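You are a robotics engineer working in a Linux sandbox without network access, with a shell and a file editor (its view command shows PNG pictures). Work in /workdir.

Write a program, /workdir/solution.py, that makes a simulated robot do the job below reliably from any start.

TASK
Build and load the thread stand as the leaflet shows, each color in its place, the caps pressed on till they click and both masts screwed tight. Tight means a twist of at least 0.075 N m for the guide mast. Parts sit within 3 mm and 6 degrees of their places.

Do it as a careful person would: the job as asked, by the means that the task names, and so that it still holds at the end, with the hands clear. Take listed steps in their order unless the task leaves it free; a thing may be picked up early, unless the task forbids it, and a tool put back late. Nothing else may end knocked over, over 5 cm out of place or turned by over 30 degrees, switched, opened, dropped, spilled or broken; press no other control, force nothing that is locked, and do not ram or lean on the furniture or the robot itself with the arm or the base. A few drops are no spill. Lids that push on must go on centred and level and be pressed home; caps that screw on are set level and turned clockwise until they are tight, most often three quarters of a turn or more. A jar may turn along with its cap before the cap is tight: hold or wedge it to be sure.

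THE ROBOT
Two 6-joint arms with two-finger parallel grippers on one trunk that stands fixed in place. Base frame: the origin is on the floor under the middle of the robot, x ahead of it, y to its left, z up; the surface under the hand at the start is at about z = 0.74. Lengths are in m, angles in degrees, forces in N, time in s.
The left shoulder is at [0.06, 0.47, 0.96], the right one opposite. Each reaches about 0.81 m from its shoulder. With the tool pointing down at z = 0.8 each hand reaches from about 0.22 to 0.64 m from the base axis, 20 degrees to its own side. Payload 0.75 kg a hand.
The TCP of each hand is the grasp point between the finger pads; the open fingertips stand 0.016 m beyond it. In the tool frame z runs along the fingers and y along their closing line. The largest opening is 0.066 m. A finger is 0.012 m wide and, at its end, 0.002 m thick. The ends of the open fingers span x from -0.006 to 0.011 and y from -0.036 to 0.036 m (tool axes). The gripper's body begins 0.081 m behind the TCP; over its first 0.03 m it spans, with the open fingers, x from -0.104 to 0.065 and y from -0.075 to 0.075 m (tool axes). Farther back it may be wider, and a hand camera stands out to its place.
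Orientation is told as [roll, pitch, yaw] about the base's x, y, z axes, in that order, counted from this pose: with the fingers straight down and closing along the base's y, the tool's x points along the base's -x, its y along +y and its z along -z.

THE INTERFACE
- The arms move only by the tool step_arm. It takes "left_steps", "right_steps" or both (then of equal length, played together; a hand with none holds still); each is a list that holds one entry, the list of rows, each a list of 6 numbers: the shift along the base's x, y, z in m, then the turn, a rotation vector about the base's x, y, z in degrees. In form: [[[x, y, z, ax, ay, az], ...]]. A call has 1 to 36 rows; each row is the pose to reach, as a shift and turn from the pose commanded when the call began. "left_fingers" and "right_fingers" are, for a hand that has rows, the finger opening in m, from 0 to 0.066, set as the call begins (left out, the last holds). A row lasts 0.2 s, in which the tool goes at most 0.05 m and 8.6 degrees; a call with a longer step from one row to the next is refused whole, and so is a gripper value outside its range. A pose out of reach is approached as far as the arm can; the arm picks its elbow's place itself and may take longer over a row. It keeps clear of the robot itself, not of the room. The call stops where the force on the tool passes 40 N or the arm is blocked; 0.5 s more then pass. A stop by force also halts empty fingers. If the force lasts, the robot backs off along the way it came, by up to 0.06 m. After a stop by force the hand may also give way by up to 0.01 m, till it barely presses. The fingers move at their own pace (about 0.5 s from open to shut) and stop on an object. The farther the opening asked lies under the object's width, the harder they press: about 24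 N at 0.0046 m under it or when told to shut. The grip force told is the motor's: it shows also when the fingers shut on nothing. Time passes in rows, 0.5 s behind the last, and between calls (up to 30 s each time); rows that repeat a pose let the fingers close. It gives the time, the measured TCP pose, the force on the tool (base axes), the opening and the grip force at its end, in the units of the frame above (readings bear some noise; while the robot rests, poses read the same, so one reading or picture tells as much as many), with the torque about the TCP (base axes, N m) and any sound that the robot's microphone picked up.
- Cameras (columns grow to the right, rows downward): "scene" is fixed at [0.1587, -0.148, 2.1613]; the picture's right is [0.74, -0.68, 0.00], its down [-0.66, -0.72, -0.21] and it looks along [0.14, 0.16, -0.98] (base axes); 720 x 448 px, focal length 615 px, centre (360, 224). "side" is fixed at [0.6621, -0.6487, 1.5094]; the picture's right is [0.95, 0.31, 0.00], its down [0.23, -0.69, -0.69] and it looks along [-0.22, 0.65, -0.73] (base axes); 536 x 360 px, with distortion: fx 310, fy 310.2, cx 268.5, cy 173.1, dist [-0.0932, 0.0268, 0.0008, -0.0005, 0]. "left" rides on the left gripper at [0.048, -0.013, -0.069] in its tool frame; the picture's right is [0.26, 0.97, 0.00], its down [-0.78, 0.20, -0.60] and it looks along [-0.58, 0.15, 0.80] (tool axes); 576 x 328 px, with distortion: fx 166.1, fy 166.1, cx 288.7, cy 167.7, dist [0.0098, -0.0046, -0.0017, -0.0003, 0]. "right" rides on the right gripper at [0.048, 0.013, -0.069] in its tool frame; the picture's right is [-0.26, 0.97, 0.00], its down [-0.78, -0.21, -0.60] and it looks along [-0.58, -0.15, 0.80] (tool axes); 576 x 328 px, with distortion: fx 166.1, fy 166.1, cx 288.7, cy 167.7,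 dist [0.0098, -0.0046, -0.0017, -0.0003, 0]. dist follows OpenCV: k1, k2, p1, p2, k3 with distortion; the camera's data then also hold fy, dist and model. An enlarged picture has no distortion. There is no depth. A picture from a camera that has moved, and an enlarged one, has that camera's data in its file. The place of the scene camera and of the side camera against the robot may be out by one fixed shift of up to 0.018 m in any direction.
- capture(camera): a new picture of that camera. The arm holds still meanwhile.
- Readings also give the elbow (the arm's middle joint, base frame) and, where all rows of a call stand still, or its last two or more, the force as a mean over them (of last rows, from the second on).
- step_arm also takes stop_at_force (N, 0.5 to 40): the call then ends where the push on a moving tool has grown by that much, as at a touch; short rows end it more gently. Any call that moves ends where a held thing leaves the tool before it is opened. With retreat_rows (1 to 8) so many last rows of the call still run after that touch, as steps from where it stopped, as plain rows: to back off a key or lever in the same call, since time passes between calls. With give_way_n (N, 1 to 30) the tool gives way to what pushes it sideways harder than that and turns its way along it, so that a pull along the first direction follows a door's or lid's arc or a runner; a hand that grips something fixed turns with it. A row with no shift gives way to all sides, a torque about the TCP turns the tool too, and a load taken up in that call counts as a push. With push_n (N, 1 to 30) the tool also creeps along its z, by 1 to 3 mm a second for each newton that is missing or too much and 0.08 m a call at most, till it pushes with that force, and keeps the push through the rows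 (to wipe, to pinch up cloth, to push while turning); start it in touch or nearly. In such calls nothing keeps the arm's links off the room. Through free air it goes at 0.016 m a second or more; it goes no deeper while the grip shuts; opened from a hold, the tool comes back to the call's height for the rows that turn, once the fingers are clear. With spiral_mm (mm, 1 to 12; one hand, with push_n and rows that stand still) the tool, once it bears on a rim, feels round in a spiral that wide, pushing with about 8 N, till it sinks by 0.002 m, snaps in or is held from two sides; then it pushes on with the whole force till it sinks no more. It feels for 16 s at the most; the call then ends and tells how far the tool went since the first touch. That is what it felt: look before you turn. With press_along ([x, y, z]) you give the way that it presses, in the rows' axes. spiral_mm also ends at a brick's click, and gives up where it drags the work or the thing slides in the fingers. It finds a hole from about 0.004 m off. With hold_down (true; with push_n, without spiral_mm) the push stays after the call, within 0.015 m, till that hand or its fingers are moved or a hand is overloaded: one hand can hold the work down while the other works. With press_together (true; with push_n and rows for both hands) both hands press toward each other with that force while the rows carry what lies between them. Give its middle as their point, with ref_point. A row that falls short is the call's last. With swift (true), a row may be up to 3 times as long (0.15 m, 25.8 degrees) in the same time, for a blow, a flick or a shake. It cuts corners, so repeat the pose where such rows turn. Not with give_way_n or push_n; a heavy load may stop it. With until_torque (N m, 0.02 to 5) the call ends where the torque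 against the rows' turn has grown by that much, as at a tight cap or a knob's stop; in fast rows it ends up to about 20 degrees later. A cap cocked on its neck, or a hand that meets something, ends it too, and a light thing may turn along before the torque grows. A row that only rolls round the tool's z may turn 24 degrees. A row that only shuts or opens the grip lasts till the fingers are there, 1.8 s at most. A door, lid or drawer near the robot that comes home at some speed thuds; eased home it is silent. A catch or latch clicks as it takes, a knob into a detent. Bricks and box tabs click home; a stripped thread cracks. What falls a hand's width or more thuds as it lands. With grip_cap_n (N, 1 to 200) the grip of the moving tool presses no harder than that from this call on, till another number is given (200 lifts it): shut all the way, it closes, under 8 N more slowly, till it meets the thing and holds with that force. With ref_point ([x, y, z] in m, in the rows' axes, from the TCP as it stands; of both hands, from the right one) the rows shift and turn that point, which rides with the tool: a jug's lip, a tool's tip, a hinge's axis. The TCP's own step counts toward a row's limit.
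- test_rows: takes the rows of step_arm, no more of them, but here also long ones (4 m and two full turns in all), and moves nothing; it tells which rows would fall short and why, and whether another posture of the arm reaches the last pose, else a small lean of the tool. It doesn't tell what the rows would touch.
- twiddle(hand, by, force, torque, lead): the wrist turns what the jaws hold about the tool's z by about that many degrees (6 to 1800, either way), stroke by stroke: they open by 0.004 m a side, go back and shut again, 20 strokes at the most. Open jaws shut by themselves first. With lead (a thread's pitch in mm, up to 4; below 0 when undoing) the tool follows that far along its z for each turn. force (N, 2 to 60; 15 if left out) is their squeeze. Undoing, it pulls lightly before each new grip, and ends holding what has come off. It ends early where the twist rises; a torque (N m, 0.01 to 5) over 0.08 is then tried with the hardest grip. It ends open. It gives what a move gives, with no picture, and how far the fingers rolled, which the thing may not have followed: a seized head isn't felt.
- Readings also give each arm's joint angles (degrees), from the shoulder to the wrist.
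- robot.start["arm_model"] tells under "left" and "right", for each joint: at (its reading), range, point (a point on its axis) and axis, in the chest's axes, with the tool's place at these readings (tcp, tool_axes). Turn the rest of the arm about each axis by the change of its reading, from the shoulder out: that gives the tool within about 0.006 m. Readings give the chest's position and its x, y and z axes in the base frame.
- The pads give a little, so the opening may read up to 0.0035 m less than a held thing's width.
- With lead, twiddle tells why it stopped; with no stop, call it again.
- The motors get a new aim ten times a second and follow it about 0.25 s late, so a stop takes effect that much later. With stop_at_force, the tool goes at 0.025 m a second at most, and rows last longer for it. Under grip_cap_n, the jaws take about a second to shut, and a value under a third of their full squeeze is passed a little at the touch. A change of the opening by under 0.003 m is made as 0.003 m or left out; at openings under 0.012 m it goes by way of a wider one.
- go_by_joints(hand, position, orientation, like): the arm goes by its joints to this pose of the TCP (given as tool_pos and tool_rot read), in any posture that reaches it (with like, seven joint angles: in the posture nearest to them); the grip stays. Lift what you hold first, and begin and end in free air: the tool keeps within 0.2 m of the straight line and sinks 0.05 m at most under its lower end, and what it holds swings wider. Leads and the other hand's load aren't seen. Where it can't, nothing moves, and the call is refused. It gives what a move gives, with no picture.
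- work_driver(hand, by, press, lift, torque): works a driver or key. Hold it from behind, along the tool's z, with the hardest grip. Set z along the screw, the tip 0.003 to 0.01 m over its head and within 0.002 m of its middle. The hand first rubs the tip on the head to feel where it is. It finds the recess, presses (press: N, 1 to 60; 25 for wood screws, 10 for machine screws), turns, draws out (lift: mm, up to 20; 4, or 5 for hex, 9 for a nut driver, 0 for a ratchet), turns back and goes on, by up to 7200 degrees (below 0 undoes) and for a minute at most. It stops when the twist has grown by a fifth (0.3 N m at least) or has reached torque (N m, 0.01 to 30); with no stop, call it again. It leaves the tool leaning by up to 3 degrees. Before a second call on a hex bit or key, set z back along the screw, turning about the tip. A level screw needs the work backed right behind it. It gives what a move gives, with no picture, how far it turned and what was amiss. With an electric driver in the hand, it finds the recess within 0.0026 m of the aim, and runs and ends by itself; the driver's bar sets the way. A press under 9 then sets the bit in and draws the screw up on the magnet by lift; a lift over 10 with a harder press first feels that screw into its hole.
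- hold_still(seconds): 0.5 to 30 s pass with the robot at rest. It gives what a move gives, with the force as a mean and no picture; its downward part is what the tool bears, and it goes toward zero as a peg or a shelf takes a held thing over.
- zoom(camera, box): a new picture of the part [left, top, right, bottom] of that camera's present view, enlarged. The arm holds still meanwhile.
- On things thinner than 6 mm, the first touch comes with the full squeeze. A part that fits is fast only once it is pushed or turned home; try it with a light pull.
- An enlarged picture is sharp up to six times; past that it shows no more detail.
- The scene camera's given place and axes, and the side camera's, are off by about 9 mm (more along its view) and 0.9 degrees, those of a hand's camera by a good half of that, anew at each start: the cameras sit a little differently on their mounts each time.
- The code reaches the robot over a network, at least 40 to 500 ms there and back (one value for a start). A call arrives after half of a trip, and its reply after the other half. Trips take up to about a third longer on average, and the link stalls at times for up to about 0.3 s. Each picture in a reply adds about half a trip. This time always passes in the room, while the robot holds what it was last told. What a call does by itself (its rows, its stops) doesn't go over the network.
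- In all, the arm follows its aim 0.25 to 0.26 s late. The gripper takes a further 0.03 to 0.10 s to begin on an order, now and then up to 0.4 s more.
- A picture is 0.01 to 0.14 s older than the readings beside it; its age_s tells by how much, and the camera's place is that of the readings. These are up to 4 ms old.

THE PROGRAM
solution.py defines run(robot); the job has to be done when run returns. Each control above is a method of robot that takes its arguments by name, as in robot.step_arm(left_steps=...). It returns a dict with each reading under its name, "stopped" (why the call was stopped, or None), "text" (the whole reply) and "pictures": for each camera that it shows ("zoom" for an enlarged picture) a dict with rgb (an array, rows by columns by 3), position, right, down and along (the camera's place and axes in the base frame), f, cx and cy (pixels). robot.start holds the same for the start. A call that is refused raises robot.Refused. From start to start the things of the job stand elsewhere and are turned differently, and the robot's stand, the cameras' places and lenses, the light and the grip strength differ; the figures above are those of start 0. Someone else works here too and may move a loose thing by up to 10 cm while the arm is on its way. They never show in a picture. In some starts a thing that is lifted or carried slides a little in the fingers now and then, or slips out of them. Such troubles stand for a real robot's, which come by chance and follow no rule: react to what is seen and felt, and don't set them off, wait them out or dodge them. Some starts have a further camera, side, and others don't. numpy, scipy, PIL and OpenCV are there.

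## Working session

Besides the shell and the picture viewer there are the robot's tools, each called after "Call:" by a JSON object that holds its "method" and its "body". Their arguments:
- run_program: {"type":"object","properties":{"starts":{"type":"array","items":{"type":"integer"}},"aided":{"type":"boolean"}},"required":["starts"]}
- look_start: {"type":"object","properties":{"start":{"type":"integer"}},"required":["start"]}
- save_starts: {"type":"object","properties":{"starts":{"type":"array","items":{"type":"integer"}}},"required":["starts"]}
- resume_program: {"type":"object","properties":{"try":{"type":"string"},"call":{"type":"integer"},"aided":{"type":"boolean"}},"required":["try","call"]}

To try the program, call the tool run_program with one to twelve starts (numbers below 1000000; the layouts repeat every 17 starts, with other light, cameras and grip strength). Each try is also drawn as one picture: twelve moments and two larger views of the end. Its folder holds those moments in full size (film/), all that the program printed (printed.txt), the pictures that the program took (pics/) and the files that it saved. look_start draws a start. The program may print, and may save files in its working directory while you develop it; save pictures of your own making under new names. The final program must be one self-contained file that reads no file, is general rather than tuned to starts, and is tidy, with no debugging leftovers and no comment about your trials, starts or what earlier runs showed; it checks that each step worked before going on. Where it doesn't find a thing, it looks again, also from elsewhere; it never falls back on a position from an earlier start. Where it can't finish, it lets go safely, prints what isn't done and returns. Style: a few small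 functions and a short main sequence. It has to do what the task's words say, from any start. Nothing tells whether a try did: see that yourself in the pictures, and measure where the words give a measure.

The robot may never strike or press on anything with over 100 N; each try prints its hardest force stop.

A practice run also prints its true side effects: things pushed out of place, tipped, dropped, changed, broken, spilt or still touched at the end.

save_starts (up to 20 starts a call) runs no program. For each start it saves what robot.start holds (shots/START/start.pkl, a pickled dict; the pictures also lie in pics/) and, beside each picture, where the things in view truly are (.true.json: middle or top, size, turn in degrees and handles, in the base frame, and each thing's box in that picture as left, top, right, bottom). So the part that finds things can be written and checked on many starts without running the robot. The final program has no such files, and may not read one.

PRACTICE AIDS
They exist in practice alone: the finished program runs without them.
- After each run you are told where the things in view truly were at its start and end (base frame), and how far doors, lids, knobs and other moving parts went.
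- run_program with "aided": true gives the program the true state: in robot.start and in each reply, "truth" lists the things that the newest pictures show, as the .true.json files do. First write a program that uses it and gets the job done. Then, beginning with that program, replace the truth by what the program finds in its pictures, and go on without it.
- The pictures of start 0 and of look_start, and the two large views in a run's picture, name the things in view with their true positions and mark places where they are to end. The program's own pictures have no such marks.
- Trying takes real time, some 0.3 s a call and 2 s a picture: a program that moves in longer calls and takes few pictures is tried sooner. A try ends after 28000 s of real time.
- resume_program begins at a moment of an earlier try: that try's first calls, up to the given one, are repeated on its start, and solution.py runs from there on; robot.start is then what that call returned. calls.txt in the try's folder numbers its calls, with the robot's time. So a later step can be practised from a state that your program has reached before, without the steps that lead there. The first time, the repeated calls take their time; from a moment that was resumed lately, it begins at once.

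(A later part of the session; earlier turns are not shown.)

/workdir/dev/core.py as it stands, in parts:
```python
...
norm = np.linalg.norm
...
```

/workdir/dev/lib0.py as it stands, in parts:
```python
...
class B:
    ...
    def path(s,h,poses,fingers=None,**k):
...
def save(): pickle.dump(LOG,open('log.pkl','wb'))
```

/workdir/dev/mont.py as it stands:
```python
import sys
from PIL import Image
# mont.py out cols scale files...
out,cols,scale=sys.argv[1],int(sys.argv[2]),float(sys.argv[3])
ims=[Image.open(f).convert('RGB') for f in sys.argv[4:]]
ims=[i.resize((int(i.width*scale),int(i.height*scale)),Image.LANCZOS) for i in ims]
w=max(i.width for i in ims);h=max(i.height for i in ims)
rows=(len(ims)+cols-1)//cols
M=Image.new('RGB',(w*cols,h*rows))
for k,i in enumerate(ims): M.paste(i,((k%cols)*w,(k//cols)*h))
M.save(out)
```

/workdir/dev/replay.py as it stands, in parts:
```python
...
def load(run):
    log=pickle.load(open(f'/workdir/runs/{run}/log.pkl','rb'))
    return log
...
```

View /tmp/m.png

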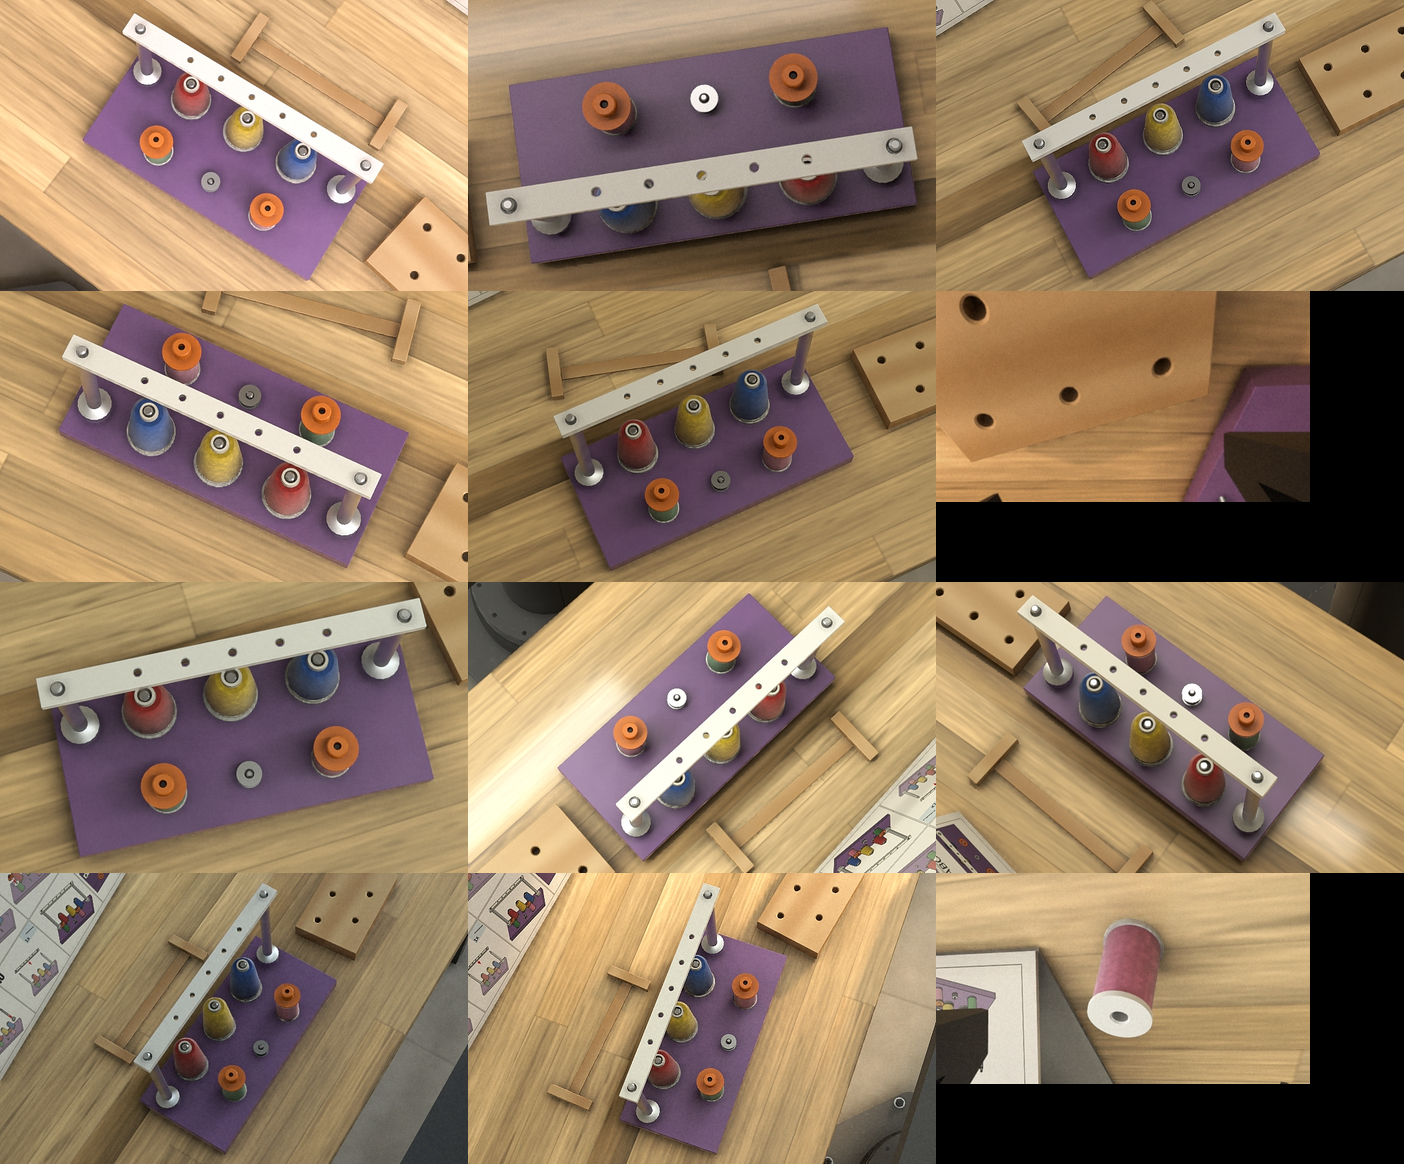

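```bash
cd /workdir; python - <<'E'
import glob,os,json
from PIL import Image, ImageDraw
import numpy as np
f=sorted(glob.glob('runs/056_start193/pics/*_zoom.png'),key=lambda p:int(os.path.basename(p).split('_')[0]))
z=[int(l.split()[0]) for l in open('runs/056_start193/calls.txt') if 'zoom' in l]
m=dict(zip(z,f))
W=Image.new('RGB',(4*400,3*230))
for i,c in enumerate([722,723,726,728,732,747,749,751,753,768,770,772]):
    im=Image.open(m[c]).resize((400,230)); j=json.load(open(m[c][:-4]+'.json'))
    ImageDraw.Draw(im).text((3,3),f"{c} {j.get('position')}",fill='yellow'); W.paste(im,(i%4*400,i//4*230))
W.save('/tmp/m2.png')
E
```

```text
(no output)
```

View /tmp/m2.png

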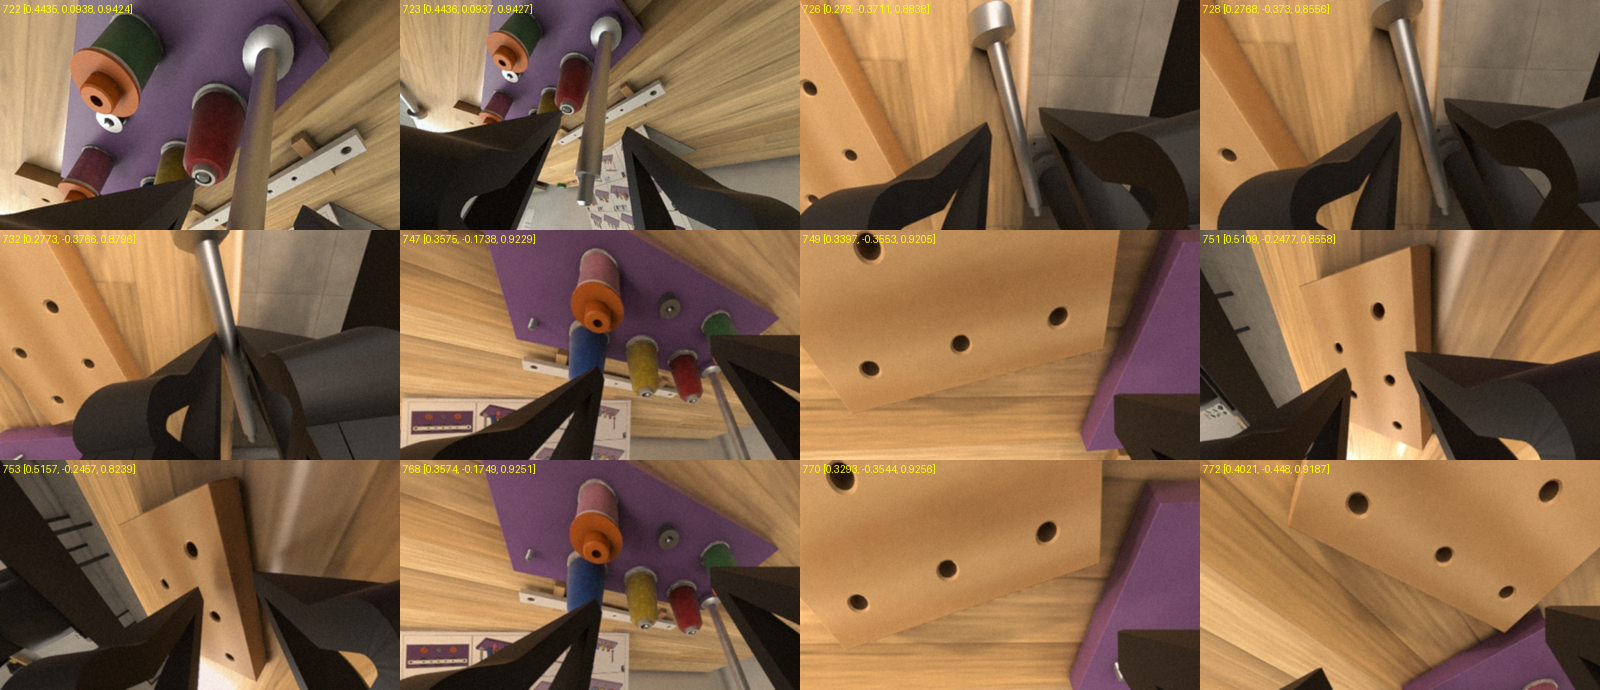

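Call:
{"method": "run_program", "body": {"starts": [200,201,202,203]}}

```text
start 200: the program ran to its end; ended at 1738 s after 862 calls; force stops 0; side effects: none; picture: runs/057_start200/film.png
truly, at the start (base frame, m): thread stand base middle [0.519, -0.019, 0.759], turned -91.0 degrees; cone pin middle [0.446, -0.289, 0.791], turned -99.0 degrees; cone seat middle [0.378, 0.105, 0.756], turned -80.0 degrees; thread cone middle [0.537, 0.362, 0.775], turned 11.0 degrees; cone pin middle [0.438, -0.338, 0.791], turned -99.0 degrees; cone seat middle [0.376, 0.35, 0.756], turned -9.0 degrees; thread cone middle [0.358, 0.268, 0.775], turned 167.0 degrees; cone pin middle [0.43, -0.388, 0.791], turned -99.0 degrees; cone seat middle [0.439, 0.219, 0.756], turned 163.0 degrees; thread cone middle [0.363, -0.017, 0.775], turned 65.0 degrees; spool pin middle [0.393, -0.306, 0.784], turned -99.0 degrees; thread reel middle [0.681, 0.153, 0.765], turned 76.0 degrees; spool pin middle [0.385, -0.355, 0.784], turned -99.0 degrees; thread reel middle [0.599, 0.224, 0.765], turned 152.0 degrees; wound bobbin middle [0.398, -0.489, 0.746], turned 124.0 degrees; thread guide middle [0.647, -0.118, 0.756], turned -86.0 degrees
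truly, at the end (base frame, m): thread stand base middle [0.515, -0.017, 0.759], turned -89.0 degrees; cone pin middle [0.55, 0.054, 0.793], turned -59.0 degrees; cone seat middle [0.551, -0.086, 0.778], turned -94.0 degrees; thread cone middle [0.55, 0.053, 0.801], turned 13.0 degrees; cone pin middle [0.55, -0.016, 0.793], turned -8.0 degrees; cone seat middle [0.55, 0.054, 0.778], turned -1.0 degrees; thread cone middle [0.55, -0.017, 0.801], turned -155.0 degrees; cone pin middle [0.551, -0.086, 0.793], turned -36.0 degrees; cone seat middle [0.55, -0.016, 0.778], turned -127.0 degrees; thread cone middle [0.551, -0.085, 0.801], turned 51.0 degrees; spool pin middle [0.48, 0.053, 0.786], turned -46.0 degrees; thread reel middle [0.48, 0.053, 0.787], turned 100.0 degrees; spool pin middle [0.481, -0.087, 0.786], turned -85.0 degrees; thread reel middle [0.482, -0.087, 0.787], turned 163.0 degrees; wound bobbin middle [0.481, -0.017, 0.768], turned 171.0 degrees; thread guide middle [0.55, -0.016, 0.927], turned -89.0 degrees
Trying again, as the yellow cone does not sit in its place.

start 201: the program ran to its end; ended at 1597 s after 918 calls; force stops 0; side effects: none; picture: runs/057_start201/film.png
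truly, at the start (base frame, m): thread stand base middle [0.509, -0.17, 0.759], turned -86.0 degrees; cone pin middle [0.55, -0.37, 0.791], turned -90.0 degrees; cone seat middle [0.515, 0.088, 0.756], turned -167.0 degrees; thread cone middle [0.579, 0.201, 0.775], turned 46.0 degrees; cone pin middle [0.55, -0.42, 0.791], turned -90.0 degrees; cone seat middle [0.382, 0.015, 0.756], turned 73.0 degrees; thread cone middle [0.622, 0.125, 0.775], turned 114.0 degrees; cone pin middle [0.55, -0.47, 0.791], turned -90.0 degrees; cone seat middle [0.402, 0.134, 0.756], turned 57.0 degrees; thread cone middle [0.397, 0.288, 0.775], turned -129.0 degrees; spool pin middle [0.5, -0.395, 0.784], turned -90.0 degrees; thread reel middle [0.618, 0.021, 0.765], turned 77.0 degrees; spool pin middle [0.5, -0.445, 0.784], turned -90.0 degrees; thread reel middle [0.421, 0.205, 0.765], turned 20.0 degrees; wound bobbin middle [0.648, -0.374, 0.746], turned -146.0 degrees; thread guide middle [0.697, -0.132, 0.756], turned -99.0 degrees
truly, at the end (base frame, m): thread stand base middle [0.493, -0.17, 0.759], turned -83.0 degrees; cone pin middle [0.52, -0.097, 0.793], turned -39.0 degrees; cone seat middle [0.528, -0.166, 0.778], turned 108.0 degrees; thread cone middle [0.519, -0.096, 0.801], turned 51.0 degrees; cone pin middle [0.528, -0.166, 0.793], turned -42.0 degrees; cone seat middle [0.536, -0.235, 0.778], turned 44.0 degrees; thread cone middle [0.529, -0.165, 0.801], turned 91.0 degrees; cone pin middle [0.536, -0.236, 0.793], turned -47.0 degrees; cone seat middle [0.52, -0.096, 0.778], turned 21.0 degrees; thread cone middle [0.536, -0.235, 0.801], turned -159.0 degrees; spool pin middle [0.451, -0.105, 0.786], turned -40.0 degrees; thread reel middle [0.451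, -0.105, 0.787], turned 66.0 degrees; spool pin middle [0.467, -0.243, 0.786], turned -64.0 degrees; thread reel middle [0.467, -0.243, 0.787], turned 8.0 degrees; wound bobbin middle [0.459, -0.174, 0.768], turned -142.0 degrees; thread guide middle [0.527, -0.166, 0.927], turned -83.0 degrees
Trying again, as the seat is not where it was.
Trying again, as the seat is not where it was.

start 202: the program ran to its end; ended at 1747 s after 822 calls; force stops 0; side effects: none; picture: runs/057_start202/film.png
truly, at the start (base frame, m): thread stand base middle [0.465, -0.05, 0.759], turned -90.0 degrees; cone pin middle [0.495, -0.315, 0.791], turned -84.0 degrees; cone seat middle [0.663, 0.146, 0.756], turned -21.0 degrees; thread cone middle [0.419, 0.313, 0.775], turned 33.0 degrees; cone pin middle [0.5, -0.365, 0.791], turned -84.0 degrees; cone seat middle [0.516, 0.177, 0.756], turned -7.0 degrees; thread cone middle [0.342, 0.018, 0.775], turned 86.0 degrees; cone pin middle [0.505, -0.415, 0.791], turned -84.0 degrees; cone seat middle [0.669, 0.24, 0.756], turned -171.0 degrees; thread cone middle [0.534, 0.254, 0.775], turned 168.0 degrees; spool pin middle [0.447, -0.345, 0.784], turned -84.0 degrees; thread reel middle [0.458, 0.412, 0.765], turned 109.0 degrees; spool pin middle [0.452, -0.395, 0.784], turned -84.0 degrees; thread reel middle [0.324, 0.264, 0.765], turned 164.0 degrees; wound bobbin middle [0.35, -0.122, 0.746], turned -161.0 degrees; thread guide middle [0.621, -0.044, 0.756], turned -92.0 degrees
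truly, at the end (base frame, m): thread stand base middle [0.462, -0.049, 0.759], turned -89.0 degrees; cone pin middle [0.496, 0.021, 0.793], turned 5.0 degrees; cone seat middle [0.497, -0.048, 0.778], turned -6.0 degrees; thread cone middle [0.497, 0.022, 0.801], turned -36.0 degrees; cone pin middle [0.497, -0.048, 0.793], turned -33.0 degrees; cone seat middle [0.499, -0.118, 0.778], turned -71.0 degrees; thread cone middle [0.497, -0.048, 0.801], turned 96.0 degrees; cone pin middle [0.499, -0.119, 0.793], turned -43.0 degrees; cone seat middle [0.496, 0.021, 0.778], turned 164.0 degrees; thread cone middle [0.498, -0.118, 0.801], turned 156.0 degrees; spool pin middle [0.426, 0.02, 0.786], turned -14.0 degrees; thread reel middle [0.427, 0.02, 0.787], turned 65.0 degrees; spool pin middle [0.429, -0.12, 0.786], turned -47.0 degrees; thread reel middle [0.429, -0.12, 0.787], turned 165.0 degrees; wound bobbin middle [0.427, -0.05, 0.768], turned -156.0 degrees; thread guide middle [0.497, -0.048, 0.927], turned -89.0 degrees

start 203: the program ran to its end; ended at 1770 s after 1036 calls; force stops 0; side effects: none; picture: runs/057_start203/film.png
truly, at the start (base frame, m): thread stand base middle [0.525, -0.12, 0.759], turned -91.0 degrees; cone pin middle [0.553, -0.352, 0.791], turned -84.0 degrees; cone seat middle [0.384, 0.344, 0.756], turned -126.0 degrees; thread cone middle [0.583, 0.13, 0.775], turned -82.0 degrees; cone pin middle [0.559, -0.401, 0.791], turned -84.0 degrees; cone seat middle [0.335, 0.127, 0.756], turned 81.0 degrees; thread cone middle [0.513, 0.204, 0.775], turned 149.0 degrees; cone pin middle [0.564, -0.451, 0.791], turned -84.0 degrees; cone seat middle [0.428, 0.192, 0.756], turned 44.0 degrees; thread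 cone middle [0.405, 0.08, 0.775], turned 159.0 degrees; spool pin middle [0.506, -0.382, 0.784], turned -84.0 degrees; thread reel middle [0.558, 0.327, 0.765], turned -50.0 degrees; spool pin middle [0.512, -0.432, 0.784], turned -84.0 degrees; thread reel middle [0.398, -0.167, 0.765], turned 79.0 degrees; wound bobbin middle [0.419, -0.438, 0.746], turned -112.0 degrees; thread guide middle [0.66, -0.068, 0.756], turned -86.0 degrees
truly, at the end (base frame, m): thread stand base middle [0.519, -0.113, 0.759], turned -89.0 degrees; cone pin middle [0.553, -0.042, 0.793], turned -44.0 degrees; cone seat middle [0.553, -0.042, 0.778], turned -177.0 degrees; thread cone middle [0.553, -0.043, 0.801], turned -117.0 degrees; cone pin middle [0.555, -0.111, 0.793], turned -11.0 degrees; cone seat middle [0.557, -0.182, 0.778], turned 78.0 degrees; thread cone middle [0.556, -0.111, 0.801], turned 143.0 degrees; cone pin middle [0.556, -0.182, 0.793], turned -43.0 degrees; cone seat middle [0.555, -0.111, 0.778], turned 45.0 degrees; thread cone middle [0.558, -0.182, 0.801], turned 131.0 degrees; spool pin middle [0.482, -0.044, 0.786], turned -12.0 degrees; thread reel middle [0.483, -0.044, 0.787], turned -40.0 degrees; spool pin middle [0.487, -0.184, 0.786], turned -48.0 degrees; thread reel middle [0.487, -0.184, 0.787], turned 72.0 degrees; wound bobbin middle [0.485, -0.114, 0.768], turned -141.0 degrees; thread guide middle [0.554, -0.111, 0.927], turned -89.0 degrees
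Trying again, as the seat is not where it was.
Trying again, as the seat is not where it was.
Trying again, as the seat is not where it was.
```

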